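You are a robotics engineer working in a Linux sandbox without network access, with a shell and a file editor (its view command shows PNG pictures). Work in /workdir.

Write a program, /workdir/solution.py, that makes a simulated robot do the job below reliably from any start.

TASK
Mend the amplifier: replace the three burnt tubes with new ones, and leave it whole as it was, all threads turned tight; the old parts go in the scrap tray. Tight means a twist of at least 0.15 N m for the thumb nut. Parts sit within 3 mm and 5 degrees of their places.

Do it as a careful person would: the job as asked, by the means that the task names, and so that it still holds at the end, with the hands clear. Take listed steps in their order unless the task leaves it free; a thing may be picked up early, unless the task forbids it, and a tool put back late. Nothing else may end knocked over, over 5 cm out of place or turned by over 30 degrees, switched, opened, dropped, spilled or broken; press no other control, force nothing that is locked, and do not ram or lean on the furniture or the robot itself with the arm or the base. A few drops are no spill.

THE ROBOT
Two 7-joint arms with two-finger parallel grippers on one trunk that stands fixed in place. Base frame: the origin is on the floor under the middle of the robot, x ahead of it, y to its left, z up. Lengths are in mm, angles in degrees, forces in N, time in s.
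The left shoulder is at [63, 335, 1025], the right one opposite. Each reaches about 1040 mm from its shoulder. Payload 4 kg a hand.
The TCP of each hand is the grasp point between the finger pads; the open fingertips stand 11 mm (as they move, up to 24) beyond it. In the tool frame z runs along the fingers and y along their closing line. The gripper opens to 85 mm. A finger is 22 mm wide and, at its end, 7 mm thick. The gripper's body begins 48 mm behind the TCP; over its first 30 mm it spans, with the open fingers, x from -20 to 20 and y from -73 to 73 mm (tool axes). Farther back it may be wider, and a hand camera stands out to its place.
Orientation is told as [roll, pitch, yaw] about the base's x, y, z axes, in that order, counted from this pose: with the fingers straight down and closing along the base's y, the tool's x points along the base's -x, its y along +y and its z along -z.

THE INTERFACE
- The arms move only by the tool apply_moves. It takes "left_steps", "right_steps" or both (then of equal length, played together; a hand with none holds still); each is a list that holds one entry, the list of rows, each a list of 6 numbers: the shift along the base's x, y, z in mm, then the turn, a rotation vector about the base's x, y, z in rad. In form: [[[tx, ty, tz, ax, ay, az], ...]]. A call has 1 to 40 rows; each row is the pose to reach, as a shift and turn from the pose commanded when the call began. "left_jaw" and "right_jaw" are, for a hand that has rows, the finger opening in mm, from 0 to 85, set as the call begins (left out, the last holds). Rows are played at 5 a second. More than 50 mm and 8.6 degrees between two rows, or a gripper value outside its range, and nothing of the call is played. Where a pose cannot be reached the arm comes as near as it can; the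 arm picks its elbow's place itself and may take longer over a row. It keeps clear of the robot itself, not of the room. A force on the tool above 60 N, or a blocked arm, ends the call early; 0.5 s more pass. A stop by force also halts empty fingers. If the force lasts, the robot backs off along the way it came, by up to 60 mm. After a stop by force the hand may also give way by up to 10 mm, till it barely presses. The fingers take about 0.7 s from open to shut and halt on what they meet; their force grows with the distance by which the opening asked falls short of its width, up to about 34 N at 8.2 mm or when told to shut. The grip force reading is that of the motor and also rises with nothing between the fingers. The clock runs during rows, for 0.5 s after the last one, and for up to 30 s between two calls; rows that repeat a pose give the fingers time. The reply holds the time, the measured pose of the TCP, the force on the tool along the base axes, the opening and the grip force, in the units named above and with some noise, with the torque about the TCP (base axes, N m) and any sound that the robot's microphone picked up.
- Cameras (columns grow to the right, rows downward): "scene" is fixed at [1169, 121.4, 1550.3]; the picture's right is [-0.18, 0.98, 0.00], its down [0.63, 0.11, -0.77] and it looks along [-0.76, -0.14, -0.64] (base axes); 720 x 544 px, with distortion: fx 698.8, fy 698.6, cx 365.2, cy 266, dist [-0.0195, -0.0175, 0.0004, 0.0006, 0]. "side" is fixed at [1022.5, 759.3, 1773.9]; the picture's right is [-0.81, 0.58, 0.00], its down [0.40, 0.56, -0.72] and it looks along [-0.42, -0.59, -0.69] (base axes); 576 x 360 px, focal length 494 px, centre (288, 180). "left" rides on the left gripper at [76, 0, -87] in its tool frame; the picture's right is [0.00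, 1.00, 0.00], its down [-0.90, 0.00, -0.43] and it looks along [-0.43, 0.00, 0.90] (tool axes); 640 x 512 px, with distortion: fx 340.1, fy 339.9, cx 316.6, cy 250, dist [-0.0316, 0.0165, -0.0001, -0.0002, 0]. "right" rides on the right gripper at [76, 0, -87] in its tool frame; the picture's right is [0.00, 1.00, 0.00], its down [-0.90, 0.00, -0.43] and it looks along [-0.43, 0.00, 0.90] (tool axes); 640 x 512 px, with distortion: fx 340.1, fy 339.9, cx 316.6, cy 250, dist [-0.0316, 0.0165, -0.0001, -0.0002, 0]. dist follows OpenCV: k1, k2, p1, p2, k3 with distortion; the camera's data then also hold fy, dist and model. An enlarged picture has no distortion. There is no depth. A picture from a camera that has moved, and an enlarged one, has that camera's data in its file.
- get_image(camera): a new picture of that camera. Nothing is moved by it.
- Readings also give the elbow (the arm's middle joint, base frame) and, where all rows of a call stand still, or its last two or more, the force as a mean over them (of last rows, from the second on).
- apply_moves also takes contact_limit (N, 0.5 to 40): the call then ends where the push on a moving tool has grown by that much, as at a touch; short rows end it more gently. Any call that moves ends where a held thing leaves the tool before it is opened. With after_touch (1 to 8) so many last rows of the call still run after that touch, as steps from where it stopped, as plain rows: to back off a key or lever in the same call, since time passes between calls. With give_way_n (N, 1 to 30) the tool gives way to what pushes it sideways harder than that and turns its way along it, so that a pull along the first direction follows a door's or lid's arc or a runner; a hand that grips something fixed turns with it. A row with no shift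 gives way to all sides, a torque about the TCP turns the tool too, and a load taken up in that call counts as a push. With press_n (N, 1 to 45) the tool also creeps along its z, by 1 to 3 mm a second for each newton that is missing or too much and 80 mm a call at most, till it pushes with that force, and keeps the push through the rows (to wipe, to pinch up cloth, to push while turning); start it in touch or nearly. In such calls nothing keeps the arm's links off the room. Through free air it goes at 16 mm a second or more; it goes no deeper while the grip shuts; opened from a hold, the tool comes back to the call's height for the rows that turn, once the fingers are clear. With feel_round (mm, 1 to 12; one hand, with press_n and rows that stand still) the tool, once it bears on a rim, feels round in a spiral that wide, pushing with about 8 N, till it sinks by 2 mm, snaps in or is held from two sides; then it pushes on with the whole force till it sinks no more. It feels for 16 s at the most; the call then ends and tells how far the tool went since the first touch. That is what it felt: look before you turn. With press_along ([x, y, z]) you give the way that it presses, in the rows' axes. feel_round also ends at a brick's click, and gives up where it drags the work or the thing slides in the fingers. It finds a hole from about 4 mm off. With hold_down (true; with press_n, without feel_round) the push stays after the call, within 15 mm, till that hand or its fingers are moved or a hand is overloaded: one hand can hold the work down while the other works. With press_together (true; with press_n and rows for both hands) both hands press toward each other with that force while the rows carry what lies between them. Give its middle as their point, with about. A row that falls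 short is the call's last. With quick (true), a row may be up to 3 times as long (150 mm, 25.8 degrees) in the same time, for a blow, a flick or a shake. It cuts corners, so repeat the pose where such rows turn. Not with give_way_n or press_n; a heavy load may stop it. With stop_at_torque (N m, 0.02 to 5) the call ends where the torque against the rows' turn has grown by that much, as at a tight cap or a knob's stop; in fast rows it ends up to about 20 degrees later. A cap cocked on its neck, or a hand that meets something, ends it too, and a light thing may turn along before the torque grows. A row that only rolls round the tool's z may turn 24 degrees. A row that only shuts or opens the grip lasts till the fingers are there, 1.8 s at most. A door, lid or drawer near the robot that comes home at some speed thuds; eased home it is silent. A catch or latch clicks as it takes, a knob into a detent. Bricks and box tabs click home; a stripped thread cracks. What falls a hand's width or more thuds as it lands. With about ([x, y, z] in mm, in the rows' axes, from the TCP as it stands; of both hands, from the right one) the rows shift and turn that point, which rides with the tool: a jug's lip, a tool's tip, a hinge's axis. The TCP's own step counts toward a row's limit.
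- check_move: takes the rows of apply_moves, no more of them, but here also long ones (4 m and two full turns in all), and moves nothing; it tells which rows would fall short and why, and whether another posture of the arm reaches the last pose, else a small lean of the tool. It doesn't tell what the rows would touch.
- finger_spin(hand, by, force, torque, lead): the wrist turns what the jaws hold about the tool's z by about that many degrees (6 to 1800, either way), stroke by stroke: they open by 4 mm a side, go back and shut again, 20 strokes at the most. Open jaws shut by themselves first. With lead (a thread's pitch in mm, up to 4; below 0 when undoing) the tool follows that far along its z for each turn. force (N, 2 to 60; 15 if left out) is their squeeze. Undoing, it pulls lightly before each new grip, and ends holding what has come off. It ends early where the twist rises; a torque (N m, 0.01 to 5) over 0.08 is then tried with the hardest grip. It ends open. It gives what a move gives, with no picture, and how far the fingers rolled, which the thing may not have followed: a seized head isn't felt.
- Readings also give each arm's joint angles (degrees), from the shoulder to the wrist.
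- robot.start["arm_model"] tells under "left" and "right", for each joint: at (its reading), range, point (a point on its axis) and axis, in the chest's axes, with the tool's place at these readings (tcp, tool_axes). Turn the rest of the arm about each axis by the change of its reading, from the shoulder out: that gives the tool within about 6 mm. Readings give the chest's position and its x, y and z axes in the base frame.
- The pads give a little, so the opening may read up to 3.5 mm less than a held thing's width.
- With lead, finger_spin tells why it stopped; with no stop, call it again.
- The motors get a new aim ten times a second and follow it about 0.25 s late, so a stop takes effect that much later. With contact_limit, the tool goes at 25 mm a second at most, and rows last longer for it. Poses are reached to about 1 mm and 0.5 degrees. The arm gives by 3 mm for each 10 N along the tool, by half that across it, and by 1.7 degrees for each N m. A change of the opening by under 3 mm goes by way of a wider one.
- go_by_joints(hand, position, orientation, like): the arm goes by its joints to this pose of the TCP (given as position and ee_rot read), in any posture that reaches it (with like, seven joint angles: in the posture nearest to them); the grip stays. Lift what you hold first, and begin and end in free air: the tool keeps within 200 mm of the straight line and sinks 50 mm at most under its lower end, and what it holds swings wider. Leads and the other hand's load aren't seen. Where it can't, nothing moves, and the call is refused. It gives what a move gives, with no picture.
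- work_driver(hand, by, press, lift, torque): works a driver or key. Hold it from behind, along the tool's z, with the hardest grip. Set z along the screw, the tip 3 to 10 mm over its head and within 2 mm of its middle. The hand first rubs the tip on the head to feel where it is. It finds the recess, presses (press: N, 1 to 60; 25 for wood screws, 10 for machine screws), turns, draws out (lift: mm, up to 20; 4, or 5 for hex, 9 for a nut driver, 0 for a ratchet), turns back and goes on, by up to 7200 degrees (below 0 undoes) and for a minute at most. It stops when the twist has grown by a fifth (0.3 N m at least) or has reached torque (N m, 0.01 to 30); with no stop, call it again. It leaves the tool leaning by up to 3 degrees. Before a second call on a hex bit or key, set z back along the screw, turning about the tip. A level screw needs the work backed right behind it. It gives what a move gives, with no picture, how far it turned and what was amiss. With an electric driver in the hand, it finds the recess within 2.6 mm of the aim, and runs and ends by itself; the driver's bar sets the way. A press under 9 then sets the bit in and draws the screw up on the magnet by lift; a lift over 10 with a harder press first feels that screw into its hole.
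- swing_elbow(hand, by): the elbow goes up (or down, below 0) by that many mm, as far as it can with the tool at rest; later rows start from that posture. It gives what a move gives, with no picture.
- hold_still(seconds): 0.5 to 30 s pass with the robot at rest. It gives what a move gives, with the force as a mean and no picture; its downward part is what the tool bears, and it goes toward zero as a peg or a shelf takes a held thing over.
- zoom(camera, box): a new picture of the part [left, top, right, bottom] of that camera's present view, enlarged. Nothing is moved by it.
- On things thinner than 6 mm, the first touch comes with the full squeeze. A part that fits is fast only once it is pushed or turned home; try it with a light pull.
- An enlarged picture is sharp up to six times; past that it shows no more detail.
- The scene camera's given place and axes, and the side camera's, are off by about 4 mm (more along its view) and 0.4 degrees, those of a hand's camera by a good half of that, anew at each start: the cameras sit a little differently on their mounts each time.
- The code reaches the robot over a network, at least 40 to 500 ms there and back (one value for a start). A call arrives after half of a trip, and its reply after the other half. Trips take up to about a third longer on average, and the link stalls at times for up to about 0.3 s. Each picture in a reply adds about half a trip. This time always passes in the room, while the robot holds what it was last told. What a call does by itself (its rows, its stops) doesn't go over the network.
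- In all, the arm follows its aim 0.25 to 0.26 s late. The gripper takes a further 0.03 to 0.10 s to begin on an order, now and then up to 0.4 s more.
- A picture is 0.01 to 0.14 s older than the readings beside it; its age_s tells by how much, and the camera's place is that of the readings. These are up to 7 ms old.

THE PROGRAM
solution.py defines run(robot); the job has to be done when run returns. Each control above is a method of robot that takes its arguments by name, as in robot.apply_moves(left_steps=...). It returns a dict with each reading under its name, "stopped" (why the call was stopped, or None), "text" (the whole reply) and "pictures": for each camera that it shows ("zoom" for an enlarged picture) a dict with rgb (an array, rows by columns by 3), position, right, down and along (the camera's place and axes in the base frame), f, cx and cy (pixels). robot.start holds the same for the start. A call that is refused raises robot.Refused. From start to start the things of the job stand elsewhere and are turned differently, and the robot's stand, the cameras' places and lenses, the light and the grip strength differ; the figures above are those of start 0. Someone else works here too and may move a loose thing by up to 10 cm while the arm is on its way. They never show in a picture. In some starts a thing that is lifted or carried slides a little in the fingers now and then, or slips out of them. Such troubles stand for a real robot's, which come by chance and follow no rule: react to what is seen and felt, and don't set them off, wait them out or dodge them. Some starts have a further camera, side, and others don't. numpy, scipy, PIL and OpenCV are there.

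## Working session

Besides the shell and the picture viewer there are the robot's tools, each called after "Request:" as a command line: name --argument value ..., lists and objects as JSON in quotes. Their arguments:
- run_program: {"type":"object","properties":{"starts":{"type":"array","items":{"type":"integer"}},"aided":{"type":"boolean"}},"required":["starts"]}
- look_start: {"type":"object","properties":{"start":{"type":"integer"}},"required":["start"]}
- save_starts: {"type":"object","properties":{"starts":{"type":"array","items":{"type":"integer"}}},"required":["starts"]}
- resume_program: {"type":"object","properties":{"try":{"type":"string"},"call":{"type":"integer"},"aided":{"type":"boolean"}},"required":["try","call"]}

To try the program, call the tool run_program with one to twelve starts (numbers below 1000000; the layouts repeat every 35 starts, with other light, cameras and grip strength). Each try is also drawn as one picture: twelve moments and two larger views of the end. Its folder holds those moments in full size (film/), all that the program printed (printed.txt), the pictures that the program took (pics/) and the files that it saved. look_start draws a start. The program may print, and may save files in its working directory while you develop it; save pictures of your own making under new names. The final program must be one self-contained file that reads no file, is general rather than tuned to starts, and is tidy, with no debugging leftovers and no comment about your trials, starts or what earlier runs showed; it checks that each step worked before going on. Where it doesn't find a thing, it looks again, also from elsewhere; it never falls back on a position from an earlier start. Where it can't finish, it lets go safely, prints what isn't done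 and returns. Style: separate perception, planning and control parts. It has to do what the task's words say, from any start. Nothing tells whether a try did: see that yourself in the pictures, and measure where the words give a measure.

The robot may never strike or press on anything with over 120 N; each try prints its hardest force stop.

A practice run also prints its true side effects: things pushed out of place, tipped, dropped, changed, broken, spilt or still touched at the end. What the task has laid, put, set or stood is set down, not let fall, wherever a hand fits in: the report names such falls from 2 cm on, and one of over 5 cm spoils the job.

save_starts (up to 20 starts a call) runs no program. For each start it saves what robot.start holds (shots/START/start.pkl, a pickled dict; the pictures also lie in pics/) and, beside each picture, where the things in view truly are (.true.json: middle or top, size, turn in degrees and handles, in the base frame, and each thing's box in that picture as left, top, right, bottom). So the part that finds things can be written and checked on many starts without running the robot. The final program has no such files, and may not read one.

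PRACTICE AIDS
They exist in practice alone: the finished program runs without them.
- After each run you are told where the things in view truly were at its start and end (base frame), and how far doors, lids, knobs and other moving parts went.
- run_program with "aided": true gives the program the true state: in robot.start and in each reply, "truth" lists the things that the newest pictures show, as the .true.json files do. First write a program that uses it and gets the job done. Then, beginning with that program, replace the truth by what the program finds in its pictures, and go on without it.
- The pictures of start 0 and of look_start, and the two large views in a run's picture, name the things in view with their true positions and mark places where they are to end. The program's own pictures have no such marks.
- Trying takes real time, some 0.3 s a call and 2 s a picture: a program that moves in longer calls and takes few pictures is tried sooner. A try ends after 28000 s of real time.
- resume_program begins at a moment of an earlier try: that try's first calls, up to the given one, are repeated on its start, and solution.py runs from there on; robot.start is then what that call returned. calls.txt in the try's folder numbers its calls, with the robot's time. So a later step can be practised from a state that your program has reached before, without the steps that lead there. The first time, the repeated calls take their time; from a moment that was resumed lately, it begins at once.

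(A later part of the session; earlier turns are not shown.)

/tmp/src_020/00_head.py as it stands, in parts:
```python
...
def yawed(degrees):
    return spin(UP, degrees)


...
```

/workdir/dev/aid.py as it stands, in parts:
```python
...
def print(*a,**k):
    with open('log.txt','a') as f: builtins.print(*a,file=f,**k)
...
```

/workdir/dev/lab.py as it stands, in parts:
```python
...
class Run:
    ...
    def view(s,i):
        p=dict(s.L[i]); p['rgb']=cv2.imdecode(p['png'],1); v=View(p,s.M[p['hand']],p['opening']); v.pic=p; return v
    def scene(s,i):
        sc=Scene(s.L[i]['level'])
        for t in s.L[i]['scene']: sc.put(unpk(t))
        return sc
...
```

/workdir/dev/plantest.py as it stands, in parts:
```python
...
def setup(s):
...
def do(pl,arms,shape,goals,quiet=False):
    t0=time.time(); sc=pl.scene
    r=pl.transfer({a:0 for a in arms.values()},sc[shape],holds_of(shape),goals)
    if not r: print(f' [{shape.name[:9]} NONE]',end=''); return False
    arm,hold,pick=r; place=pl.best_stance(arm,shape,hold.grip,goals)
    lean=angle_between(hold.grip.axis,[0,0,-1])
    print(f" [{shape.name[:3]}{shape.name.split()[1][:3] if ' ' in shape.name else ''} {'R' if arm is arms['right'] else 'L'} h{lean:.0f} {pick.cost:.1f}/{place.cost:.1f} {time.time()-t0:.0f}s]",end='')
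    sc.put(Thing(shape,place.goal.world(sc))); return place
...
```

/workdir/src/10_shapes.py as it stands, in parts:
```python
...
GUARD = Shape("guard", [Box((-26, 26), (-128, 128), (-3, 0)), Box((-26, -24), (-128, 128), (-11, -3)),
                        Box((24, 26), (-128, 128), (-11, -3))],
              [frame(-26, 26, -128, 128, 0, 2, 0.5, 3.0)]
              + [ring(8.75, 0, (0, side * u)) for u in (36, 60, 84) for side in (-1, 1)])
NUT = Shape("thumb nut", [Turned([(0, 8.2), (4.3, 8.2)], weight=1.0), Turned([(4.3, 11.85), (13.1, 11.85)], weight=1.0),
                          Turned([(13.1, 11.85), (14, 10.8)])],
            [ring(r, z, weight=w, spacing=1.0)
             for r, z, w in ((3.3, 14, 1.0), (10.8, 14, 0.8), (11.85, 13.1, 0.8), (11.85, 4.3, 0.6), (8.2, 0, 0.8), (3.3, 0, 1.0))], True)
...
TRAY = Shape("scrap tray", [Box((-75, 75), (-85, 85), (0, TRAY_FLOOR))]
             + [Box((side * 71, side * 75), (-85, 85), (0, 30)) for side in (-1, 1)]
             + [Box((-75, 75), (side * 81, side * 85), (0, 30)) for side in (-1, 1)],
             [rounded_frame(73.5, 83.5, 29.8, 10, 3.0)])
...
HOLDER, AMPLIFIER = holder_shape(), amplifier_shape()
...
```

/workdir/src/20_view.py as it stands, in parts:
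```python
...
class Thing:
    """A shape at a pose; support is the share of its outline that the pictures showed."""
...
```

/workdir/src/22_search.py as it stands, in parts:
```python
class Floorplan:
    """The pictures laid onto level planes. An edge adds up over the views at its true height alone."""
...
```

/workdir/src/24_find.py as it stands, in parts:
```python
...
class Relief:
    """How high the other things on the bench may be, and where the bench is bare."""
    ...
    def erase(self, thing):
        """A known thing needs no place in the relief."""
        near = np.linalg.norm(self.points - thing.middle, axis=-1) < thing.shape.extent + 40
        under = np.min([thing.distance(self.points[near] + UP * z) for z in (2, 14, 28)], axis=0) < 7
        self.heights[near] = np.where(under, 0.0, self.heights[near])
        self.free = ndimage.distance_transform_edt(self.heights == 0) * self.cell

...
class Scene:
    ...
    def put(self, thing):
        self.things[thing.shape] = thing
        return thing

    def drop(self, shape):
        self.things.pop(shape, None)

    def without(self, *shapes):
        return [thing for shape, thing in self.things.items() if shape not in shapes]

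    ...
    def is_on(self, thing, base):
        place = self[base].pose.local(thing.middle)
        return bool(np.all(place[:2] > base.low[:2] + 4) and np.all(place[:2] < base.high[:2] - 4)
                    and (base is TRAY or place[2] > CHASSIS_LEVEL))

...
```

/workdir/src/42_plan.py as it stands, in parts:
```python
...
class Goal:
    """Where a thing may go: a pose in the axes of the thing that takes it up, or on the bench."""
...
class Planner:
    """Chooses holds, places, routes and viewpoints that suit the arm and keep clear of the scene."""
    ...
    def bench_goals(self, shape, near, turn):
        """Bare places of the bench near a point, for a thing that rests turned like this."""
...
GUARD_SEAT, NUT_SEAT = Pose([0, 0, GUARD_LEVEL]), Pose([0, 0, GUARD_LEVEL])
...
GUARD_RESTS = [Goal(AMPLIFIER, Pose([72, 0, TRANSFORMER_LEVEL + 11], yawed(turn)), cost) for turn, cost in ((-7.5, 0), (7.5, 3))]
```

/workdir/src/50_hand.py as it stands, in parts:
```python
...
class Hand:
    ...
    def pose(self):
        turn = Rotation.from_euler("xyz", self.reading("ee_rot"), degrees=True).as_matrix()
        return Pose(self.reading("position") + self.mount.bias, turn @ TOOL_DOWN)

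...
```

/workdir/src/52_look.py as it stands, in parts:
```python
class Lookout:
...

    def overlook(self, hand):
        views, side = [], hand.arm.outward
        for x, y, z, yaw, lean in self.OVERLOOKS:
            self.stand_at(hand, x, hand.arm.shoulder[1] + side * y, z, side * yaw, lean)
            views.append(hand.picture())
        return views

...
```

```bash
cd /workdir && cat src/24_find.py dev/faults.py dev/trace.py dev/lab.py dev/plantest.py; cat summ.py
```

```text
def half_turned(thing):
    return Thing(thing.shape, nudged(thing.pose, np.r_[0, 0, 0, 0, 0, np.pi], Pose(thing.middle)))


def best_views(thing, views, others):
    """The few views that show a thing best."""
    views = [view for view in views if view.sees(thing.skin(12.0)).mean() > 0.3]
    if thing.shape.round:
        views = [view for view in views if not hidden(thing.middle[None], view.camera.p, others)[0]]
    return sorted(views, key=lambda view: np.linalg.norm(view.camera.p - thing.middle) / view.f[0])[:4]


def refine(thing, views, others=()):
    """Fit a thing that rests on something."""
    views = best_views(thing, views, others)
    if 5 < thing.tilt < 175:
        return fit(thing, views, (6, 6, 3, 5, 5, 10), (4, 3, 2, 1.5, 1, 0.8), others=others)
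    level = fit(thing, views, (6, 6, 0.5, 0, 0, 6), (4, 2.5, 1.5, 1, 0.8), others=others)
    if thing.shape is not GUARD:
        return level
    hinge = Pose(level.middle, level.pose.R)
    guesses = sweep(level, views, hinge, [(-4, 0, 4), 0, np.arange(-12, 13, 3), (-4, 0, 4), np.arange(-32, 33, 8), 0], others, 3, 1.5)
    return unless_beaten(level, [fit(guess, views, (6, 6, 6, 6, 6, 4), (4, 3, 2, 1.5, 1, 0.8), others=others) for guess in guesses])


def could_rest(thing, level, others):
    """Whether a thing is clear of the others, and yet is borne by one of them or by the level."""
    skin = thing.skin(12.0)
    return (not any(thing.overlaps(other) for other in others)
            and (skin[:, 2].min() < level + 4 or any(other.distance(skin).min() < 4 for other in others)))


def distinct(things):
    """The things best first, without those that stand in a better one's place."""
    things = sorted(things, key=lambda thing: -thing.support)
    return [thing for i, thing in enumerate(things) if not any(thing.overlaps(better) for better in things[:i])]


def ways_to_rest(shape, levels, thorough):
    """Groups of poses in which a shape may rest on these levels, each with whether the shape then lies."""
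    yaws = (0.0,) if shape.round else np.arange(-90, 90, 3.0) if shape is GUARD or shape is TRAY else np.arange(-180, 180, 3.0)
    yield sum((upright(shape, z, yaws) for z in levels), []), False
    for tilt in () if not shape.round else (92, 106, 76) if thorough else (92,):
        yield sum((lying(shape, z, tilt) for z in levels[:None if thorough and tilt == 92 else 1]), []), True


def find(shape, plan, views, levels, others, thorough=False):
    """Where a shape may be, best first: a coarse search on the plan, then a fit in the views."""
    if shape is NUT:
        return find_nut(plan, views, levels[0], others)
    found = []
    for rests, lies in ways_to_rest(shape, levels, thorough):
        guesses = plan.search(shape, rests, 30 if shape.round else 2, 12.0 if shape.round else 40.0, 0.4 * lies)
        guesses = [guess for guess in guesses if could_rest(guess, levels[0], others)][:12]
        for rank, guess in enumerate(guesses):
            thing = best_of(refine(way, views, others) for way in [guess] + [half_turned(guess)] * lies)
            if rank < 2 or thing.support > LIKELY:
                thing = best_of([thing, confirm(thing, best_views(thing, views, others), others)])
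            if thing.support > PLAIN_TO_SEE + 0.1 * thorough and identify(thing, views, others).shape is shape:
                return [thing]
            found.append(thing)
    return [thing for thing in distinct(found)[:4] if thing.support > WORTH_A_LOOK and identify(thing, views, others).shape is shape]


def find_nut(plan, views, level, others):
    """The nut is known by its brass, and tried at such places in all the ways that it can be turned."""
    turns = [yawed(yaw) @ spin([0, 1, 0], tilt) for tilt, count in ((0, 1), (28, 6), (56, 10), (90, 12), (124, 10), (152, 6), (180, 1))
             for yaw in np.arange(count) * 360 / count]
    ticks, found = np.arange(-4, 4.1, 2), []
    for spot in plan.lumps(Mount.brassiness, level + 4, level + GUARD_LEVEL + 20, 3):
        guesses = [Thing(NUT, Pose(spot - turn @ NUT.middle, turn)) for turn in turns]
        near = best_views(guesses[0], views, others)
        guesses = [sweep(guess, near, Pose(spot), [ticks, ticks, 2 * ticks, 0, 0, 0], others, 1, 1.2)[0] for guess in guesses]
        found.append(best_of(fit(guess, near, (3, 3, 3, 15, 15, 15), (3, 2, 1.5, 1, 0.8, 0.7), others=others) for guess in guesses))
    return [thing for thing in distinct(found) if thing.support > LIKELY]


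def identify(tube, views, others):
    """The power and the rectifier tube look alike: gives the one that fits better at this place."""
    if tube.shape.kind not in (POWER, RECTIFIER):
        return tube
    kind = POWER if tube.shape.kind is RECTIFIER else RECTIFIER
    rival = kind.new if tube.shape is tube.shape.kind.new else kind.burnt
    starts = [0.0] if tube.tilt < 5 else [0.0, tube.shape.kind.length - kind.length]
    return best_of([tube] + [refine(Thing(rival, tube.pose @ Pose([0, 0, z])), views, others) for z in starts])


def confirm(thing, views, others):
    """Fit a thing as one that has at most slid a little on its level."""
    ticks, reaches = np.arange(-7.5, 7.6, 1.5), (2, 1.5, 1, 0.7, 0.6)
    turn = max(1.5, 90 / thing.shape.extent) * (thing.tilt > 5 or not thing.shape.round)
    guesses = sweep(thing, views, Pose(thing.middle), [ticks, ticks, 0, 0, 0, np.unique(turn * np.arange(-2, 3))], others, 2, 0.9)
    return unless_beaten(fit(thing, views, (0.8, 0.8, 0.3, 0, 0, bool(turn) * 30 / thing.shape.extent), reaches, others=others),
                         [fit(guess, views, (4, 4, 0.3, 0, 0, 2 * turn), reaches, others=others) for guess in guesses])


def locate(guard, view):
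    """Where the guard appears in one view, from a rough guess."""
    ticks = np.arange(-14, 14.1, 2)
    guesses = sweep(guard, [view], Pose(guard.middle), [ticks, ticks, (-8, -4, 0, 4, 8), 0, 0, (-2, 0, 2)], count=3, blur=1.3)
    return best_of(fit(guess, [view], (10, 10, 10, 0, 0, 5), (3, 2, 1.5, 1, 0.8)) for guess in guesses)


def calibrate(mount, guard, near, far, known):
    """Solve for a camera's place on its hand together with the guard's place on the bench, which may be known well."""
    mount.error, spread = Pose([0, 0, 0]), 1.0 if known else 10.0
    seen = [(view, found) for view, found in ((view, locate(guard, view)) for view in near) if found.support > PLAIN_TO_SEE]
    if len(seen) < (1 if known else 2):
        return Thing(GUARD, guard.pose)
    slopes = np.vstack([np.hstack([spread * np.eye(3), -view.given.R * MOUNT_SPREAD[:3]]) for view, _ in seen])
    shifts = np.linalg.solve(slopes.T @ slopes + np.eye(6), slopes.T @ np.hstack([found.pose.p - guard.pose.p for _, found in seen]))
    mount.error = Pose(shifts[3:] * MOUNT_SPREAD[:3])
    guard = Thing(GUARD, Pose(guard.pose.p + spread * shifts[:3], seen[0][1].pose.R))
    return fit(guard, near + far, (spread, spread, spread, 0, 0, 3), (2.5, 2.5, 1.5, 1, 1, 0.7, 0.7), mount=mount)


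def find_in_hand(load, view, others):
    """A held thing stays as it was taken, unless the picture plainly shows that it has slid or swung between the pads."""
    pinch = view.tool.R[:, 1]
    down = unit(pinch * pinch[2] - UP)
    hinge = Pose(view.tool.point([0, 0, 13]), np.column_stack([np.cross(pinch, down), pinch, down]))
    guesses = sweep(load, [view], hinge, [np.arange(-3, 3.1, 1.5), 0, np.arange(-3, 13.6, 1.5), 0, np.arange(-30, 30.1, 2), 0], others)
    twist, reaches = 0.4 * (not load.shape.round), (3, 2, 1.3, 0.9, 0.6, 0.5)
    return unless_beaten(fit(load, [view], (0.7, 0.4, 0.7, 0.3, 0.6, twist), reaches, hinge, others),
                         [fit(guess, [view], (1, 0.4, 1.5, 0.6, 2, twist), reaches[1:], hinge, others) for guess in guesses], 0.72)


def cap_brightness(tube, views, others):
    """How bright the top of a tube is. A burnt tube's is white, a sound one's mirrors the dark room."""
    length = tube.shape.kind.length
    points = tube.pose.point(np.vstack([ring(r, length - 1.0, spacing=1.0)[:, :3] for r in (2, 4, 6)]))
    values = [view.colours(points[view.sees(points) & ~hidden(points, view.camera.p, others)]).mean(axis=-1) for view in views]
    return float(np.median(np.concatenate(values))) if sum(map(len, values)) > 10 else np.nan


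WORTH_A_LOOK, STILL_THERE, LIKELY, LAST_RESORT, PLAIN_TO_SEE, SURE_FROM_NEAR = 0.14, 0.25, 0.28, 0.32, 0.38, 0.40


class Relief:
    """How high the other things on the bench may be, and where the bench is bare."""

    CLUTTER, UNSEEN = 36.0, 400.0

    def __init__(self, plan, level):
        self.low, self.cell, self.level = plan.low, plan.CELL, level
        self.points = plan.lattice(level, 1)
        first = round(level / plan.LEVEL_STEP)
        self.heights = np.full(plan.size, self.CLUTTER)
        for step in (7, 4, 2, 0):
            self.heights[ndimage.binary_opening(plan.showing(Mount.woodiness, first + step)[0] > 0.8, iterations=2)] = step * plan.LEVEL_STEP
        self.heights = ndimage.median_filter(self.heights, 3)
        self.free = ndimage.distance_transform_edt(self.heights == 0) * self.cell

    def erase(self, thing):
        """A known thing needs no place in the relief."""
        near = np.linalg.norm(self.points - thing.middle, axis=-1) < thing.shape.extent + 40
        under = np.min([thing.distance(self.points[near] + UP * z) for z in (2, 14, 28)], axis=0) < 7
        self.heights[near] = np.where(under, 0.0, self.heights[near])
        self.free = ndimage.distance_transform_edt(self.heights == 0) * self.cell

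    def cells(self, points):
        cells = np.round((points[:, :2] - self.low) / self.cell).astype(int)
        inside = np.clip(cells, 0, np.array(self.heights.shape) - 1)
        return tuple(inside.T), cells - inside

    def top(self, points):
        cells, beyond = self.cells(points)
        return self.level + np.where(beyond[:, 0] > 0, self.UNSEEN, np.where(beyond[:, 0] < 0, 0.0, self.heights[cells]))

    def bare_around(self, points):
        """How far the bench is bare round all these points."""
        cells, beyond = self.cells(points)
        return 0.0 if beyond.any() else float(self.free[cells].min())


class Scene:
    """What is known of the bench: the things of the job by their shapes, and the relief of the rest."""

    def __init__(self, level):
        self.things, self.relief, self.level = {}, None, level

    def __getitem__(self, shape):
        return self.things[shape]

    def __contains__(self, shape):
        return shape in self.things

    def put(self, thing):
        self.things[thing.shape] = thing
        return thing

    def drop(self, shape):
        self.things.pop(shape, None)

    def without(self, *shapes):
        return [thing for shape, thing in self.things.items() if shape not in shapes]

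    def riders(self, base):
        """The things that stand on or in the amplifier or the tray."""
        if base not in (AMPLIFIER, TRAY) or base not in self:
            return []
        return [thing for thing in self.without(AMPLIFIER, TRAY, HOLDER) if self.is_on(thing, base)]

    def is_on(self, thing, base):
        place = self[base].pose.local(thing.middle)
        return bool(np.all(place[:2] > base.low[:2] + 4) and np.all(place[:2] < base.high[:2] - 4)
                    and (base is TRAY or place[2] > CHASSIS_LEVEL))

    def looks_of(self, shape):
        """The shape by which a thing is known again, and the parts that go into it: those seated on the amplifier."""
        if shape is not AMPLIFIER:
            return shape, []
        poses = {rider.shape: self[shape].pose.inverse() @ rider.pose for rider in self.riders(shape)}
        parts = {part: tuple(np.round(pose.p, 1)) for part, pose in poses.items() if np.hypot(pose.p[0], 50 * pose.axis[0]) < 0.5}
        return assembly(shape, tuple(parts.items())), list(parts)

    def move(self, thing):
        """Note a thing's new pose; what rides on it goes along."""
        for rider in self.riders(thing.shape):
            self.put(Thing(rider.shape, thing.pose @ self[thing.shape].pose.inverse() @ rider.pose, rider.support))
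        return self.put(thing)

    def levels_near(self, point, radius):
        """The heights at which something may rest near this point; the bench comes first."""
        tops = {HOLDER: [14.0], TRAY: [TRAY_FLOOR], AMPLIFIER: [CHASSIS_LEVEL, TRANSFORMER_LEVEL], GUARD: [0.0]}
        return [self.level] + [self[shape].pose.p[2] + z for shape in tops if shape in self for z in tops[shape]
                               if np.linalg.norm((self[shape].middle - point)[:2]) < radius + shape.extent]

# ---------------- fault injection, development only
import os, sys, collections
FAULTS = {
 3: {("thumb nut", -1): 0.35},
 4: {("thumb nut", 1): 0.75, ("thumb nut", -1): 0.3},
 5: {("thumb nut", 1): 0.85, ("burnt rectifier tube", 1): 0.15, ("new power tube", 1): 0.2},
 7: {("thumb nut", -1): 0.2, ("burnt preamp tube", 1): 0.3, ("new preamp tube", 1): 0.25},
 9: {("thumb nut", 1): 0.6, ("new rectifier tube", 1): 0.15},
}
COUNT = collections.Counter()
plain_glide, plain_run = Hand.glide, run
def faulty_glide(self, *w, **k):
    names = [f.name for f in traceback.extract_stack()]
    if self.load and names[-2] == "go" and "carry" in names:
        name = self.load.shape.name
        closing = any(n.startswith("put_on") for n in names)
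        COUNT[name, closing] += 1
        share = STATE["faults"].get((name, COUNT[name, closing] * (-1 if closing else 1)))
        if share:
            poses = self.sample(w, 150.0, 38.0)
            plain_glide(self, *poses[:max(1, int(share * len(poses)))])
            load, self.load = self.load, None
            log("INJECT drop", name, (self.pose @ load.pose).p, STATE["repair"].scene[AMPLIFIER].pose.local((self.pose @ load.pose).p))
            self.stay(jaw=self.opening + 12)
            self.load = load
            self.stay(jaw=0)
    return plain_glide(self, *w, **k)
Hand.glide = faulty_glide
def run(robot):
    STATE["faults"] = FAULTS.get(int(os.getcwd().split("start")[-1]), {})
    plain_run(robot)


# ---------------- development only
import builtins, pickle, time, traceback
np.set_printoptions(precision=1, suppress=True, linewidth=200)
LOG = []; STATE = {"t": 0.0, "truth": [], "repair": None, "where": ""}
def log(*a):
    with open("log.txt", "a") as f: builtins.print(f"{STATE['t']:.0f}", *a, file=f)
def pk(t): return (t.shape.name, t.pose.p.copy(), t.pose.R.copy(), float(t.support))
def true_name(shape):
    if shape.kind: return ("burnt tube" if shape is shape.kind.burnt else "tube"), round(2 * shape.high[0])
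    return {"guard": "tube guard", "amplifier": "headphone amplifier"}.get(shape.name, shape.name), None
def err(t):
    name, size = true_name(t.shape)
    c = [u for u in STATE["truth"] if u["name"] == name and (size is None or abs(u["size"][0] - size) < 1.1)]
    if not c: return ""
    u = min(c, key=lambda u: np.linalg.norm(u["centre"] - t.middle))
    m = t.pose.point([23.5, 0, 80]) if t.shape.name == "amplifier" else t.middle
    return f"ERR{m - u['centre']} tilt{u['tilt']}"
def st(t): return "None" if t is None else f"<{t.shape.name} {t.middle} tilt{t.tilt:.0f} b{bearing(t.pose.axis) if t.tilt > 5 else t.pose.yaw:.1f} s{t.support:.2f} {err(t)}>"
def wrap(owner, name, after=None, before=None):
    old = owner[name] if isinstance(owner, dict) else getattr(owner, name)
    def new(*a, **k):
        if before: before(*a, **k)
        t0 = time.process_time()
        r = old(*a, **k)
        STATE["dt"] = time.process_time() - t0
        if after: after(r, *a, **k)
        return r
    if isinstance(owner, dict): owner[name] = new
    else: setattr(owner, name, new)
def called(r, hand, control, /, **k):
    STATE["t"] = r.get("time_s", STATE["t"])
    if r.get("truth") and r.get("pictures"): STATE["truth"] = [u for u in r["truth"] if "centre" in u]
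    extra = [l for l in r["text"].split("\n") if l.startswith(("heard", "fingers rolled", "the left tool went", "the right tool went"))]
    s = r.get("stopped") or ""
    STATE["text"] = r["text"]
    if control == "check_move" and "every row" not in r["text"]: log("  CHECK", r["text"][:260].replace("\n", " "))
    if control == "go_by_joints": log("  JUMP", hand.name, hand.reading("joint angles"))
    if extra or (s and "changed by as much" not in s): log("  ", control, hand.name, extra, s[:110], hand.pose.p, hand.opening)
    if r.get("pictures") and control in ("zoom", "get_image"):
        pic = dict(next(iter(r["pictures"].values())))
        pic["png"] = cv2.imencode(".png", pic.pop("rgb"))[1]
        stack = [f.name for f in traceback.extract_stack() if f.name not in ("new", "called", "call", "picture", "look", "<listcomp>", "<genexpr>")]
        pic.update(hand=hand.name, opening=hand.opening, truth=r.get("truth"), tag="/".join(stack[-3:]), t=STATE["t"], tool=(hand.pose.p, hand.pose.R),
                   load=hand.load and pk(hand.load), scene=[pk(t) for t in STATE["repair"].scene.things.values()], level=STATE["repair"].scene.level)
        LOG.append(pic)
wrap(Hand, "call", called)
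G = globals()
wrap(G, "find", lambda r, shape, *a, **k: log(f" find#{len(LOG)} {STATE['dt']:.0f}s", shape.name, *map(st, r[:3])))
wrap(G, "confirm", lambda r, thing, views, o: traceback.extract_stack()[-3].name == "recheck" and log(f" confirm#{len(LOG) - 1}", st(r), "moved", r.pose.p - thing.pose.p))
wrap(G, "calibrate", lambda r, mount, g, near, far, known: log(" calibrate", len(near), st(r), mount.error.p, np.degrees(rotvec(mount.error.R)).round(2).tolist()))
wrap(G, "find_in_hand", lambda r, load, view, o: log(f" inhand#{len(LOG) - 1}", st(r), "foot", (r.pose.p - load.pose.p) @ view.tool.R, f"ang{load.pose.gap(r.pose)[1]:.1f}", "prior", err(load)))
wrap(G, "cap_brightness", lambda r, tube, *a: log(" cap", tube.shape.name, r))
wrap(Lookout, "measure", lambda r, self, hand, shape: log(f" measure#{len(LOG)}", st(r), "local", self.scene[AMPLIFIER].pose.local(r.pose.p), f"{r.tilt:.1f}"))
wrap(Planner, "transfer", lambda r, self, arms, thing, holds, goals: log(f" plan {STATE['dt']:.0f}s", thing.shape.name, len(goals), r and (f"arm{r[0].outward:.0f} lean{angle_between(r[1].grip.axis, -UP):.0f} c{r[1].cost:.1f}+{r[2].cost:.1f} jaw{r[2].jaw:.0f} tilt{angle_between(r[2].tool.axis, -UP):.0f}")))
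wrap(Handler, "carry", lambda r, self, shape, goals: log(" over", shape.name, r[0].name, r[1].tool.p, f"tilt{angle_between(r[1].tool.axis, -UP):.0f} c{r[1].cost:.1f} jaw{r[1].jaw:.0f} op{r[0].opening}", r[0].reading("joint angles").round()))
wrap(Handler, "approach", lambda r, self, hand, shape, stance: log(" at", shape.name, hand.name, hand.pose.p, hand.reading("joint angles").round()))
wrap(Handler, "lower", lambda r, self, hand, stance, *a, **k: log(" lowered", hand.pose.p - stance.tool.p))
wrap(Handler, "release", before=lambda self, hand, jaw, pose=None: log(" release", hand.load.shape.name, hand.carried().pose.p - pose.p if pose else "", hand.reading("ft_force")))
wrap(Repair, "plug_in", lambda r, self, hand, stance: log(" plugged", r, hand.pose.p - stance.tool.p))
wrap(Repair, "resists", lambda r, self, hand: log(" resists", r, hand.reading("ft_torque").round(2).tolist()))
wrap(Repair, "attempt", lambda r, self, what, *a: r or log("FAILED", self.undone[-1]), lambda self, what, *a: log("STEP", what))
wrap(Hand, "glide", lambda r, self, *w, **k: r == "the arm fell short" and log("  SHORT", self.name, self.pose.p, w[-1].p, self.pose.gap(w[-1]), self.reading("joint angles"), STATE["text"][:400].replace("\n", " | ")))
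def troubled(self, *a):
    Exception.__init__(self, *a); log("TROUBLE", type(self).__name__, *a, [f.name for f in traceback.extract_stack()[-7:-1] if f.name not in ("new", "__init__")])
Trouble.__init__ = troubled
def run(robot):
    repair = STATE["repair"] = Repair(robot)
    t0 = time.process_time()
    try:
        repair.run()
    except Exception:
        log(traceback.format_exc()); builtins.print("CRASH", traceback.format_exc()[-300:])
    finally:
        log("END cpu", time.process_time() - t0)
        pickle.dump((LOG, {h.name: (h.mount.error.p, h.mount.error.R, h.mount.bias, h.mount.wood) for h in repair.crew.hands}), open("log.pkl", "wb"))
import sys,glob,time,os
sys.path.insert(0,'/workdir/dev')
from util import loadlog,sheet,save
for f in sorted(glob.glob('/workdir/src/*.py')):
    exec(compile(open(f).read(),f,'exec'))
np.set_printoptions(precision=2,suppress=True,linewidth=170)
def views_of(L,mounts,*tags,hand=None):
    o=[]
    for p in L:
        if p['tag'] in tags and hand in (None,p['hand']):
            v=View(p,mounts[p['hand']],p['opening']); v.pic=p; o.append(v)
    return o
def truth(pics,name,size=None,near=None):
    for p in pics:
        for t in p['truth'] or []:
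            if t['name']==name and (size is None or t['size'][0]==size) and (near is None or near(t)): return t
def draw(view,things,zoom=1,crop=None,others=()):
    im=view.rgb.copy(); im=(255*(im/255.)**0.7).astype(np.uint8)
    im[view.clear()==0]=(im[view.clear()==0]*0.8+[0,0,40]).astype(np.uint8)
    im=cv2.resize(im,None,fx=zoom,fy=zoom,interpolation=cv2.INTER_CUBIC); al=[]
    for t in things:
        e=placed(t.outline(view,others),t.pose)
        if not len(e): continue
        tr=view.trace(e,1)[2]
        uv=(view.project(e[:,:3])[0]+0.5)*zoom-0.5; al.append(uv)
        for (u,v),q in zip(uv,tr): cv2.circle(im,(int(round(u)),int(round(v))),1 if zoom>1 else 0,(0,255,0) if q>0.3 else (255,0,255),-1)
    if crop and al:
        al=np.vstack(al); c=(al.min(0)+al.max(0))/2; h=max(np.ptp(al,axis=0).max()*crop/2,20)
        im=cv2.getRectSubPix(im,(int(2*h),int(2*h)),tuple(map(float,c)))
    return im
RUNS=sorted(glob.glob('/workdir/runs/012_*')+glob.glob('/workdir/runs/013_*'))
import pickle
def calibrated(d):
    C=pickle.load(open('/workdir/dev/cal.pkl','rb'))[d]; M={}
    for h,(p,R) in C[0].items(): M[h]=Mount(); M[h].error=Pose(p,R)
    return loadlog(d),M,Pose(C[1]*[1,1,0]+[0,0,800],C[2])
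def mean_ortho(items,xr,yr,res,plane):
    X,Y=np.meshgrid(np.arange(*xr,res),np.arange(*yr,res)); P=plane(X,Y); S=0;N=1e-3
    for v,pose in items:
        w=pose.point(P); m=v.sees(w)[...,None]; c=v.colours(w); S=S+c*m; N=N+m; v.release()
    return np.clip(255*(S/N/255)**0.7,0,255).astype(np.uint8)
from util import grid
KIND={32:RECTIFIER,30:POWER,21:PREAMP}
def rz_map(items,rs,zs,blur=0.15,shape=None,arc=80):
    S=0;N=1e-6
    for v,pose in items:
        eye=pose.local(v.camera.p); t=np.arctan2(eye[1],eye[0])+np.radians(np.linspace(-arc,arc,25))
        R,Z,T=np.meshgrid(rs,zs,t); P=pose.point(np.stack([R*np.cos(T),R*np.sin(T),Z],-1)); tan=np.stack([-np.sin(T),np.cos(T),0*T],-1)@pose.R.T
        uv,dep=v.project(P); n=unit(v.project(P+0.1*tan)[0]-uv)[...,::-1]*[-1,1]
        f=sample(v.edge_field(blur*v.f[0]/np.median(dep)),uv); d=np.stack([n[...,0]**2-n[...,1]**2,2*n[...,0]*n[...,1]],-1)
        sz=np.linalg.norm(f,axis=-1)+1e-9; q=np.clip((f*d).sum(-1)/sz,0,1)**3*sz/(sz+0.05); m=v.sees(P)
        S=S+(q*m).sum(-1); N=N+m.sum(-1); v.release()
    return S/N
def rz_show(S,rs,zs,k=5,gain=None):
    im=cv2.applyColorMap(np.clip(S*255/(gain or S.max()),0,255).astype(np.uint8),cv2.COLORMAP_INFERNO)[::-1,:,::-1]
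    im=cv2.resize(np.ascontiguousarray(im),None,fx=k,fy=k,interpolation=cv2.INTER_CUBIC)
    for r in range(int(np.ceil(rs[0])),int(rs[-1])+1):
        if r%5==0: u=int((r-rs[0])/(rs[1]-rs[0])*k+k/2); cv2.line(im,(u,0),(u,im.shape[0]),(0,110,110)); cv2.putText(im,str(r),(u,25),0,0.4,(0,255,0))
    for z in range(int(np.ceil(zs[0])),int(zs[-1])+1):
        if z%5==0: u=int((zs[-1]-z)/(zs[1]-zs[0])*k+k/2); cv2.line(im,(0,u),(im.shape[1],u),(0,110,110)); cv2.putText(im,str(z),(2,u),0,0.4,(0,255,0))
    return im
def peaks(S,rs,zs,n=10):
    m=(S==ndimage.maximum_filter(S,7)); i,j=np.nonzero(m); o=np.argsort(-S[i,j])[:n]
    return [(round(float(zs[i[k]]),2),round(float(rs[j[k]]),2),round(float(S[i[k],j[k]]),2)) for k in o]
def standing(L,size):
    t=truth(L,'tube',size,lambda t:t['centre'][2]<870)
    if t is None or t['tilt']>3: return None
    return Pose([t['centre'][0],t['centre'][1],800 if t['foot_top_z'][0]<807 else 814])
def learn(L,M,A):
    X,Y=np.meshgrid(np.arange(470,760,4.),np.arange(A.p[1]-400,A.p[1]+580,4.)); P=np.stack([X,Y,800+0*X],-1)
    for h in M: M[h].learn_wood(np.vstack([v.colours(P)[v.sees(P)] for v in views_of(L,M,'scan','over',hand=h)]))
SHAPES={s.name:s for s in [GUARD,NUT,TRAY,HOLDER,AMPLIFIER,SOUND_PREAMP.new]+[k.new for k in KINDS]+[k.burnt for k in KINDS]}
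def unpk(t): return Thing(SHAPES[t[0]],Pose(t[1],t[2]),t[3])
class Run:
    def __init__(s,d):
        s.d=d if d.startswith('/') else '/workdir/runs/'+d
        s.L,m=pickle.load(open(s.d+'/log.pkl','rb')); s.M={}
        for h,(p,R,b,w) in m.items():
            s.M[h]=Mount(); s.M[h].error=Pose(p,R); s.M[h].bias=b; s.M[h].wood=w
    def view(s,i):
        p=dict(s.L[i]); p['rgb']=cv2.imdecode(p['png'],1); v=View(p,s.M[p['hand']],p['opening']); v.pic=p; return v
    def scene(s,i):
        sc=Scene(s.L[i]['level'])
        for t in s.L[i]['scene']: sc.put(unpk(t))
        return sc
    def load(s,i):
        l=s.L[i]['load']
        return l and Thing(SHAPES[l[0]],s.view(i).tool@Pose(l[1],l[2]))
    def tagged(s,*w): return [i for i,p in enumerate(s.L) if all(x in p['tag'] for x in w)]
exec(open('/workdir/dev/lab.py').read())
sys.path.insert(0,'/workdir')
from summ import things as tr
class Flat:
    points=np.stack(np.meshgrid(np.arange(400,900,2.),np.arange(-440,620,2.),[800.],indexing="ij"),-1)[:,:,0]; free=np.full(points.shape[:2],40.)
    def top(self,p): return 800+0*p[:,0]
    def bare_around(self,p): return 40. if p[:,0].min()>520 and p[:,0].max()<760 else 0.
def setup(s):
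    st=pickle.load(open(f'/workdir/shots/{s}/start.pkl','rb')); T=tr(s)
    chest=Pose(st['chest position'],np.array(st['chest axes']).T)
    arms={h:Kinematics(st['arm_model'][h],chest) for h in ('right','left')}
    sc=Scene(800.); sc.relief=Flat()
    a=[t for t in T if t['name']=='headphone amplifier'][0]
    A=Pose(np.r_[a['centre'][:2],800],yawed(a['yaw']+90))@Pose([-23.5,0,0])
    sc.put(Thing(AMPLIFIER,A)); sc.put(Thing(GUARD,A@GUARD_SEAT)); sc.put(Thing(NUT,A@NUT_SEAT))
    for sh,u in ((SOUND_PREAMP.new,-82),(PREAMP.burnt,-40),(POWER.burnt,36),(RECTIFIER.burnt,82)): sc.put(Thing(sh,A@seat(u)))
    t=[t for t in T if t['name']=='scrap tray']
    sc.put(Thing(TRAY,Pose(np.r_[t[0]['centre'][:2],800],yawed(t[0]['yaw']+90)) if t else Pose([A.p[0]+20,A.p[1]-280,800])))
    t=[t for t in T if t['name']=='tube holder']
    if t: sc.put(Thing(HOLDER,Pose(np.r_[t[0]['centre'][:2],800],yawed(t[0]['yaw']+90))))
    for t in T:
        if t['name']=='tube' and t['centre'][2]<870:
            sh=KIND[int(t['size'][0])].new
            R=np.eye(3) if t['tilt']<5 else yawed(float(sys.argv[2]) if len(sys.argv)>2 else 0)@spin([0,1,0],t['tilt'])
            sc.put(Thing(sh,Pose(np.array(t['centre'])-R@sh.middle,R)))
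    return arms,sc
def desc(tool): return f"{angle_between(tool.axis,-UP):.0f}"
def do(pl,arms,shape,goals,quiet=False):
    t0=time.time(); sc=pl.scene
    r=pl.transfer({a:0 for a in arms.values()},sc[shape],holds_of(shape),goals)
    if not r: print(f' [{shape.name[:9]} NONE]',end=''); return False
    arm,hold,pick=r; place=pl.best_stance(arm,shape,hold.grip,goals)
    lean=angle_between(hold.grip.axis,[0,0,-1])
    print(f" [{shape.name[:3]}{shape.name.split()[1][:3] if ' ' in shape.name else ''} {'R' if arm is arms['right'] else 'L'} h{lean:.0f} {pick.cost:.1f}/{place.cost:.1f} {time.time()-t0:.0f}s]",end='')
    sc.put(Thing(shape,place.goal.world(sc))); return place
if __name__=='__main__':
  for s in eval(sys.argv[1]):
    arms,sc=setup(s); pl=Planner(sc); print(s,end=':')
    do(pl,arms,NUT,pl.nut_rests()); do(pl,arms,GUARD,GUARD_RESTS)
    for k in KINDS:
        p=do(pl,arms,k.burnt,pl.tray_goals(k.burnt))
        if p:
            q=sc[k.burnt].pose; sc.put(Thing(k.burnt,Pose([*q.p[:2],804+k.burnt.high[0]],yawed(bearing(q.axis))@spin([0,1,0],90))))
    for k,u in sorted(zip(KINDS,(82,36,-40)),key=lambda ku:sc[ku[0].new].tilt if ku[0].new in sc else 0):
        if k.new not in sc: continue
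        for i in range(3):
            if do(pl,arms,k.new,[Goal(AMPLIFIER,seat(u))]): break
            m=sc[k.new].middle
            if do(pl,arms,k.new,pl.bench_goals(k.new,m,[np.eye(3)])): continue
            do(pl,arms,k.new,pl.bench_goals(k.new,m,[yawed(y)@spin([0,1,0],92) for y in (150,180,210)]))
    do(pl,arms,GUARD,[Goal(AMPLIFIER,GUARD_SEAT)]); do(pl,arms,NUT,[Goal(AMPLIFIER,NUT_SEAT)])
    print(flush=True)
import json,glob,pickle,sys
def things(s):
    th={}
    for f in glob.glob(f'shots/{s}/pics/*.true.json'):
        for t in json.load(open(f))['things']:
            if 'centre' in t: th[(t['name'],tuple(t['centre']))]=t
    return list(th.values())
if __name__=='__main__':
  for s in range(40):
    th=things(s)
    o=f'{s}: '
    for t in sorted(th,key=lambda t:(t['name'],t['size'][0])):
        c=[int(v) for v in t['centre']]
        if t['name']=='headphone amplifier': o+=f"A({c[0]},{c[1]},{t['yaw']:.0f}) "
        if t['name']=='scrap tray': o+=f"S({c[0]},{c[1]}) "
        if t['name']=='tube holder': o+=f"H({c[0]},{c[1]},{t['yaw']:.0f}) "
        if t['name']=='tube' and c[2]<870: o+=f"t{t['size'][0]:.0f}({c[0]},{c[1]},{c[2]}{' L'+str(t['tilt']) if t['tilt'] else ''}) "
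    print(o)
```

```bash
cd /workdir && for s in 3 4 7 5; do echo "== $s"; grep -n "TROUBLE\|FAILED\|INJECT\|thud" runs/022_start$s/log.txt | cut -c1-210 | head -14; grep "find#.*thumb nut <" runs/022_start$s/log.txt | tail -1 | cut -c1-200; done; cat dev/n3.py; cat dev/ed.py
```

```text
== 3
127:1008 INJECT drop thumb nut [ 612.6 -151.2  982.3] [ 57.8  -0.1 182.1]
128:1009    apply_moves right ['heard: thud']  [ 612.6 -151.1 1008.3] 34.9
129:1011 TROUBLE Astray the thumb nut is not where it should be ['travel', 'go', 'faulty_glide', 'stay', 'play']
135:1030 TROUBLE Trouble no way was found to take hold of the thumb nut ['put_on_nut', 'start_nut', 'carry', 'fetch', 'next_leg']
140:1030 TROUBLE Trouble no way was found to take hold of the thumb nut ['put_on_nut', 'start_nut', 'carry', 'fetch', 'next_leg']
145:1030 TROUBLE Trouble no way was found to take hold of the thumb nut ['put_on_nut', 'start_nut', 'carry', 'fetch', 'next_leg']
150:1030 TROUBLE Trouble no way was found to take hold of the thumb nut ['put_on_nut', 'start_nut', 'carry', 'fetch', 'next_leg']
155:1030 TROUBLE Trouble no way was found to take hold of the thumb nut ['put_on_nut', 'start_nut', 'carry', 'fetch', 'next_leg']
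156:1030 FAILED screw the thumb nut tight: no way was found to take hold of the thumb nut
1030  find#89 7s thumb nut <thumb nut [ 617.  -135.3  858. ] tilt1 b0.0 s0.56 ERR[-0.  -0.3 -0. ] tilt0>
== 4
17:425 INJECT drop thumb nut [621.9 -82.9 967.3] [ 58.4  -0.6 167.2]
18:427    apply_moves right ['heard: thud']  [621.3 -82.8 993.9] 35.9
19:429 TROUBLE Astray the thumb nut is not where it should be ['travel', 'go', 'faulty_glide', 'stay', 'play']
133:1264 INJECT drop thumb nut [613.7 -82.3 982.4] [ 51.4   1.3 182. ]
134:1266    apply_moves right ['heard: thud']  [ 613.7  -82.4 1008.2] 36.3
135:1268 TROUBLE Astray the thumb nut is not where it should be ['travel', 'go', 'faulty_glide', 'stay', 'play']
141:1293 TROUBLE Trouble no way was found to take hold of the thumb nut ['put_on_nut', 'start_nut', 'carry', 'fetch', 'next_leg']
146:1293 TROUBLE Trouble no way was found to take hold of the thumb nut ['put_on_nut', 'start_nut', 'carry', 'fetch', 'next_leg']
151:1293 TROUBLE Trouble no way was found to take hold of the thumb nut ['put_on_nut', 'start_nut', 'carry', 'fetch', 'next_leg']
156:1293 TROUBLE Trouble no way was found to take hold of the thumb nut ['put_on_nut', 'start_nut', 'carry', 'fetch', 'next_leg']
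161:1293 TROUBLE Trouble no way was found to take hold of the thumb nut ['put_on_nut', 'start_nut', 'carry', 'fetch', 'next_leg']
162:1293 FAILED screw the thumb nut tight: no way was found to take hold of the thumb nut
1293  find#93 6s thumb nut <thumb nut [620.8 -42.1 859.5] tilt179 b54.5 s0.52 ERR[-0.2  0.9  1.5] tilt180>
== 7
39:456 INJECT drop burnt preamp tube [ 614.1 -202.9  986.8] [  4.7 -99.3 185.3]
40:457    apply_moves right ['heard: thud']  [ 600.7 -202.3 1033.3] 33.5
41:458 TROUBLE Astray the burnt preamp tube is not where it should be ['travel', 'go', 'faulty_glide', 'stay', 'play']
116:1160 INJECT drop new preamp tube [595.6  40.5 993.3] [ 17.2 144.6 192. ]
117:1161    apply_moves right ['heard: thud']  [ 588.6   36.2 1042.6] 33.6
118:1162 TROUBLE Astray the new preamp tube is not where it should be ['travel', 'go', 'faulty_glide', 'stay', 'play']
150:1491 INJECT drop thumb nut [664.8 -99.4 984. ] [ 69.1  -2.6 182.5]
151:1492    apply_moves right ['heard: thud']  [ 664.8  -99.5 1010. ] 35.5
152:1493 TROUBLE Astray the thumb nut is not where it should be ['travel', 'go', 'faulty_glide', 'stay', 'play']
160:1567 TROUBLE Trouble no way was found to take hold of the thumb nut ['put_on_nut', 'start_nut', 'carry', 'fetch', 'next_leg']
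165:1567 TROUBLE Trouble no way was found to take hold of the thumb nut ['put_on_nut', 'start_nut', 'carry', 'fetch', 'next_leg']
170:1567 TROUBLE Trouble no way was found to take hold of the thumb nut ['put_on_nut', 'start_nut', 'carry', 'fetch', 'next_leg']
175:1567 TROUBLE Trouble no way was found to take hold of the thumb nut ['put_on_nut', 'start_nut', 'carry', 'fetch', 'next_leg']
180:1567 TROUBLE Trouble no way was found to take hold of the thumb nut ['put_on_nut', 'start_nut', 'carry', 'fetch', 'next_leg']
1567  find#140 6s thumb nut <thumb nut [660.  -56.3 859.4] tilt179 b52.4 s0.52 ERR[0.  0.7 1.4] tilt180>
== 5
19:394 INJECT drop thumb nut [687.2 -83.5 964.2] [ 67.7  -0.2 163.7]
20:396    apply_moves right ['heard: thud']  [686.4 -83.7 990. ] 34.6
21:397 TROUBLE Astray the thumb nut is not where it should be ['travel', 'go', 'faulty_glide', 'stay', 'play']
71:641 INJECT drop burnt rectifier tube [619.2 -26.7 981.7] [  5.   62.8 181.1]
72:643    apply_moves right ['heard: thud']  [ 615.8  -30.  1056.7] 40.6
73:644 TROUBLE Astray the burnt rectifier tube is not where it should be ['travel', 'go', 'faulty_glide', 'stay', 'play']
79:669 TROUBLE Trouble no way was found to take hold of the burnt rectifier tube ['scrap', 'set_down', 'carry', 'fetch', 'next_leg']
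84:669 TROUBLE Trouble no way was found to take hold of the burnt rectifier tube ['scrap', 'set_down', 'carry', 'fetch', 'next_leg']
89:669 TROUBLE Trouble no way was found to take hold of the burnt rectifier tube ['scrap', 'set_down', 'carry', 'fetch', 'next_leg']
94:669 TROUBLE Trouble no way was found to take hold of the burnt rectifier tube ['scrap', 'set_down', 'carry', 'fetch', 'next_leg']
99:669 TROUBLE Trouble no way was found to take hold of the burnt rectifier tube ['scrap', 'set_down', 'carry', 'fetch', 'next_leg']
100:669 FAILED scrap the burnt rectifier tube: no way was found to take hold of the burnt rectifier tube
106:737 INJECT drop new power tube [714.1 298.6 934.5] [129.2 378.  134. ]
107:738    apply_moves left ['heard: thud']  [ 713.2  300.6 1005.4] 37.9
410  find#32 6s thumb nut <thumb nut [687.5 -83.  858.2] tilt1 b-0.0 s0.65 ERR[0.5 1.  0.2] tilt0>
exec(open('/workdir/dev/plantest.py').read().split("if __name__")[0])
def chain(pl,arms,shape,goals):
    sc=pl.scene
    for i in range(5):
        g=goals
        for d in range(4):
            if do(pl,arms,shape,g): break
            t0=time.time(); g=pl.stopovers(arms.values(),sc[shape],g); print(f' ({len(g)} {time.time()-t0:.0f}s)',end='')
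        else: break
        print(f'->t{sc[shape].tilt:.0f} b{bearing(sc[shape].pose.axis):.0f}',end='')
        if g is goals: break
    print(flush=True)
if __name__=='__main__':
  for s in eval(sys.argv[1]):
    arms,sc=setup(s); pl=Planner(sc); A=sc[AMPLIFIER].pose
    for name,R,where in (('inv',spin([0,1,0],180),[80,10,50]),('side',yawed(20)@spin([0,1,0],90),[-100,30,0])):
        w=A.point(where); sc.put(Thing(NUT,resting(NUT,R,w[2]).shifted([w[0],w[1],0])))
        print(s,name,end=':'); chain(pl,arms,NUT,[Goal(AMPLIFIER,NUT_SEAT)])
def sub(p,*pairs):
    p='/workdir/'+p; s=open(p).read()
    for a,b in pairs:
        assert s.count(a)==1,(p,a,s.count(a))
        s=s.replace(a,b)
    open(p,'w').write(s)
def between(p,a,b,new):
    p='/workdir/'+p; s=open(p).read(); assert s.count(a)==1,(a,s.count(a)); i=s.index(a); j=s.index(b,i+1) if b else len(s)
    open(p,'w').write(s[:i]+new+s[j:])
```

```bash
cd /workdir && cat > dev/g1.py <<'EOF'
exec(open('/workdir/dev/n3.py').read().split("if __name__")[0])
def real(d,index=-1):
    R=Run(d); s=int(d.split('start')[-1])
    arms,_=setup(s%35)
    far=[R.view(i) for i,p in enumerate(R.L[:40]) if ('overlook' in p['tag'] or p['tag'].endswith('survey')) and 'dist' in p]
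    first=[i for i,p in enumerate(R.L) if 'recheck' in p['tag']][0]
    s0=R.scene(first); y=s0[AMPLIFIER].pose.p[1]
    plan=Floorplan(far,(400,y-440),(900,y+620),[t for t in s0.without() if t.shape is AMPLIFIER or s0.is_on(t,AMPLIFIER)])
    sc=R.scene(index); sc.relief=Relief(plan,sc.level)
    for sh in (AMPLIFIER,TRAY,HOLDER):
        if sh in s0: sc.relief.erase(s0[sh])
    return R,arms,sc
if __name__=='__main__':
  for d in sys.argv[1:]:
    d=os.path.basename(d); R,arms,sc=real(d); pl=Planner(sc); print(d,end=':')
    sc.put(Thing(GUARD,sc[AMPLIFIER].pose@GUARD_SEAT)); sc.drop(NUT)
    goals=[g for y in (0,90,45,135) for g in pl.bench_goals(GUARD,sc[GUARD].middle,yawed(y))]
    print(len(goals),end='')
    p=do(pl,arms,GUARD,goals)
    if p: print(sc[GUARD].pose.p,sc[GUARD].pose.yaw,end=''); do(pl,arms,GUARD,[Goal(AMPLIFIER,GUARD_SEAT)])
    sc.put(Thing(GUARD,sc[AMPLIFIER].pose@GUARD_SEAT))
    for h in arms: do(pl,{'right':arms['right'] if h=='right' else arms['left']},GUARD,GUARD_RESTS)
    print(flush=True)
EOF
python dev/g1.py runs/019_* > /tmp/a.txt 2>&1 & python dev/g1.py runs/020_* > /tmp/b.txt 2>&1; wait; cat /tmp/a.txt /tmp/b.txt
```

```text
Traceback (most recent call last):
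  File "/workdir/dev/g1.py", line 1, in <module>
    exec(open('/workdir/dev/n3.py').read().split("if __name__")[0])
    ~~~~^^^^^^^^^^^^^^^^^^^^^^^^^^^^^^^^^^^^^^^^^^^^^^^^^^^^^^^^^^^
  File "<string>", line 1
    exec(open('/workdir/dev/plantest.py').read().split("
                                                       ^
SyntaxError: unterminated string literal (detected at line 1)
Traceback (most recent call last):
  File "/workdir/dev/g1.py", line 1, in <module>
    exec(open('/workdir/dev/n3.py').read().split("if __name__")[0])
    ~~~~^^^^^^^^^^^^^^^^^^^^^^^^^^^^^^^^^^^^^^^^^^^^^^^^^^^^^^^^^^^
  File "<string>", line 1
    exec(open('/workdir/dev/plantest.py').read().split("
                                                       ^
SyntaxError: unterminated string literal (detected at line 1)
```

```bash
cd /workdir && sed -i '1s|.*|exec(open("/workdir/dev/n3.py").read().rsplit("if __name__",1)[0])|' dev/g1.py && python - <<'EOF'
exec(open('/workdir/dev/lab.py').read())
R=Run('020_start39'); print([(i,p['tag'],'dist' in p) for i,p in enumerate(R.L[:34])])
EOF
(python dev/g1.py runs/019_* > /tmp/a.txt 2>&1 & python dev/g1.py runs/020_* > /tmp/b.txt 2>&1; wait); cat /tmp/a.txt /tmp/b.txt
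```

```text
[(0, 'survey/spot_guard/overlook', True), (1, 'survey/spot_guard/overlook', True), (2, 'survey/spot_guard/circle', True), (3, 'survey/spot_guard/circle', True), (4, 'survey/spot_guard/circle', True), (5, 'survey/spot_guard/circle', True), (6, 'run/attempt/survey', True), (7, 'run/attempt/survey', False), (8, 'run/attempt/survey', False), (9, 'attempt/survey/circle', True), (10, 'attempt/survey/circle', True), (11, 'attempt/survey/circle', True), (12, 'attempt/survey/circle', True), (13, 'run/attempt/survey', True), (14, 'run/attempt/survey', False), (15, 'run/attempt/survey', False), (16, 'run/attempt/survey', True), (17, 'run/attempt/survey', False), (18, 'run/attempt/survey', False), (19, 'run/attempt/survey', True), (20, 'run/attempt/survey', False), (21, 'run/attempt/survey', False), (22, 'run/attempt/survey', True), (23, 'run/attempt/survey', False), (24, 'run/attempt/survey', False), (25, 'run/attempt/survey', True), (26, 'run/attempt/survey', False), (27, 'run/attempt/survey', False), (28, 'straddle_nut/approach/recheck', False), (29, 'set_down/carry/check_load', False), (30, 'grasp/approach/recheck', True), (31, 'set_down/carry/recheck', True), (32, 'set_down/carry/check_load', True), (33, 'attempt/tell_preamps_apart/around', False)]
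Traceback (most recent call last):
  File "/workdir/dev/g1.py", line 15, in <module>
    d=os.path.basename(d); R,arms,sc=real(d); pl=Planner(sc); print(d,end=':')
                                     ~~~~^^^
  File "/workdir/dev/g1.py", line 4, in real
    arms,_=setup(s%35)
           ~~~~~^^^^^^
  File "<string>", line 24, in setup
ValueError: could not convert string to float: 'runs/019_start38'
020_start39:16 [gua L h0 1.4/3.5 2s][616.   407.53 811.85] 45.00000000000001 [gua L h0 0.0/1.4 0s] [gua R h0 0.0/0.0 1s] [gua R h25 0.4/0.4 0s]
020_start42:22 [gua R h0 0.0/6.9 2s][544.   173.72 811.96] 0.0 [gua R h0 1.5/0.0 0s] [gua R h15 0.1/0.7 1s] [gua R h25 1.1/1.1 0s]
020_start47:16 [gua L h0 1.6/3.0 2s][616.   392.93 811.33] 0.0 [gua L h0 0.0/1.6 0s] [gua R h15 0.1/1.3 1s] [gua R h25 0.9/0.9 0s]
020_start49:10 [gua R h0 0.0/7.6 1s][544.   166.65 811.91] 0.0 [gua R h0 2.1/0.0 0s] [gua R h15 0.1/0.7 1s] [gua R h25 2.3/2.3 0s]
020_start51:17 [guard NONE] [gua R h25 0.2/1.5 1s] [gua R h25 1.4/1.4 0s]
020_start56:4 [gua L h0 0.0/4.8 1s][616.   408.15 811.58] 89.99999999999999 [gua L h0 0.0/0.0 0s] [gua R h0 0.0/0.0 1s] [gua R h25 0.4/0.4 0s]
020_start57:11 [gua L h0 0.0/4.0 2s][508.   299.46 812.61] 0.0 [gua L h0 0.0/0.0 0s] [gua R h0 0.0/0.0 1s] [gua R h25 0.4/0.4 0s]
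020_start58:13 [gua L h0 0.0/4.9 2s][652.   439.5  809.96] 89.99999999999999 [gua L h0 0.0/0.0 0s] [gua R h15 0.1/0.7 1s] [gua R h15 1.5/1.5 0s]
020_start59:17 [guard NONE] [gua R h15 0.1/0.7 1s] [guard NONE]
020_start60:5 [gua L h0 0.0/4.5 2s][616.   441.33 811.17] 89.99999999999999 [gua L h0 0.0/0.0 0s] [gua R h0 0.0/0.0 1s] [gua R h25 0.4/0.4 0s]
```

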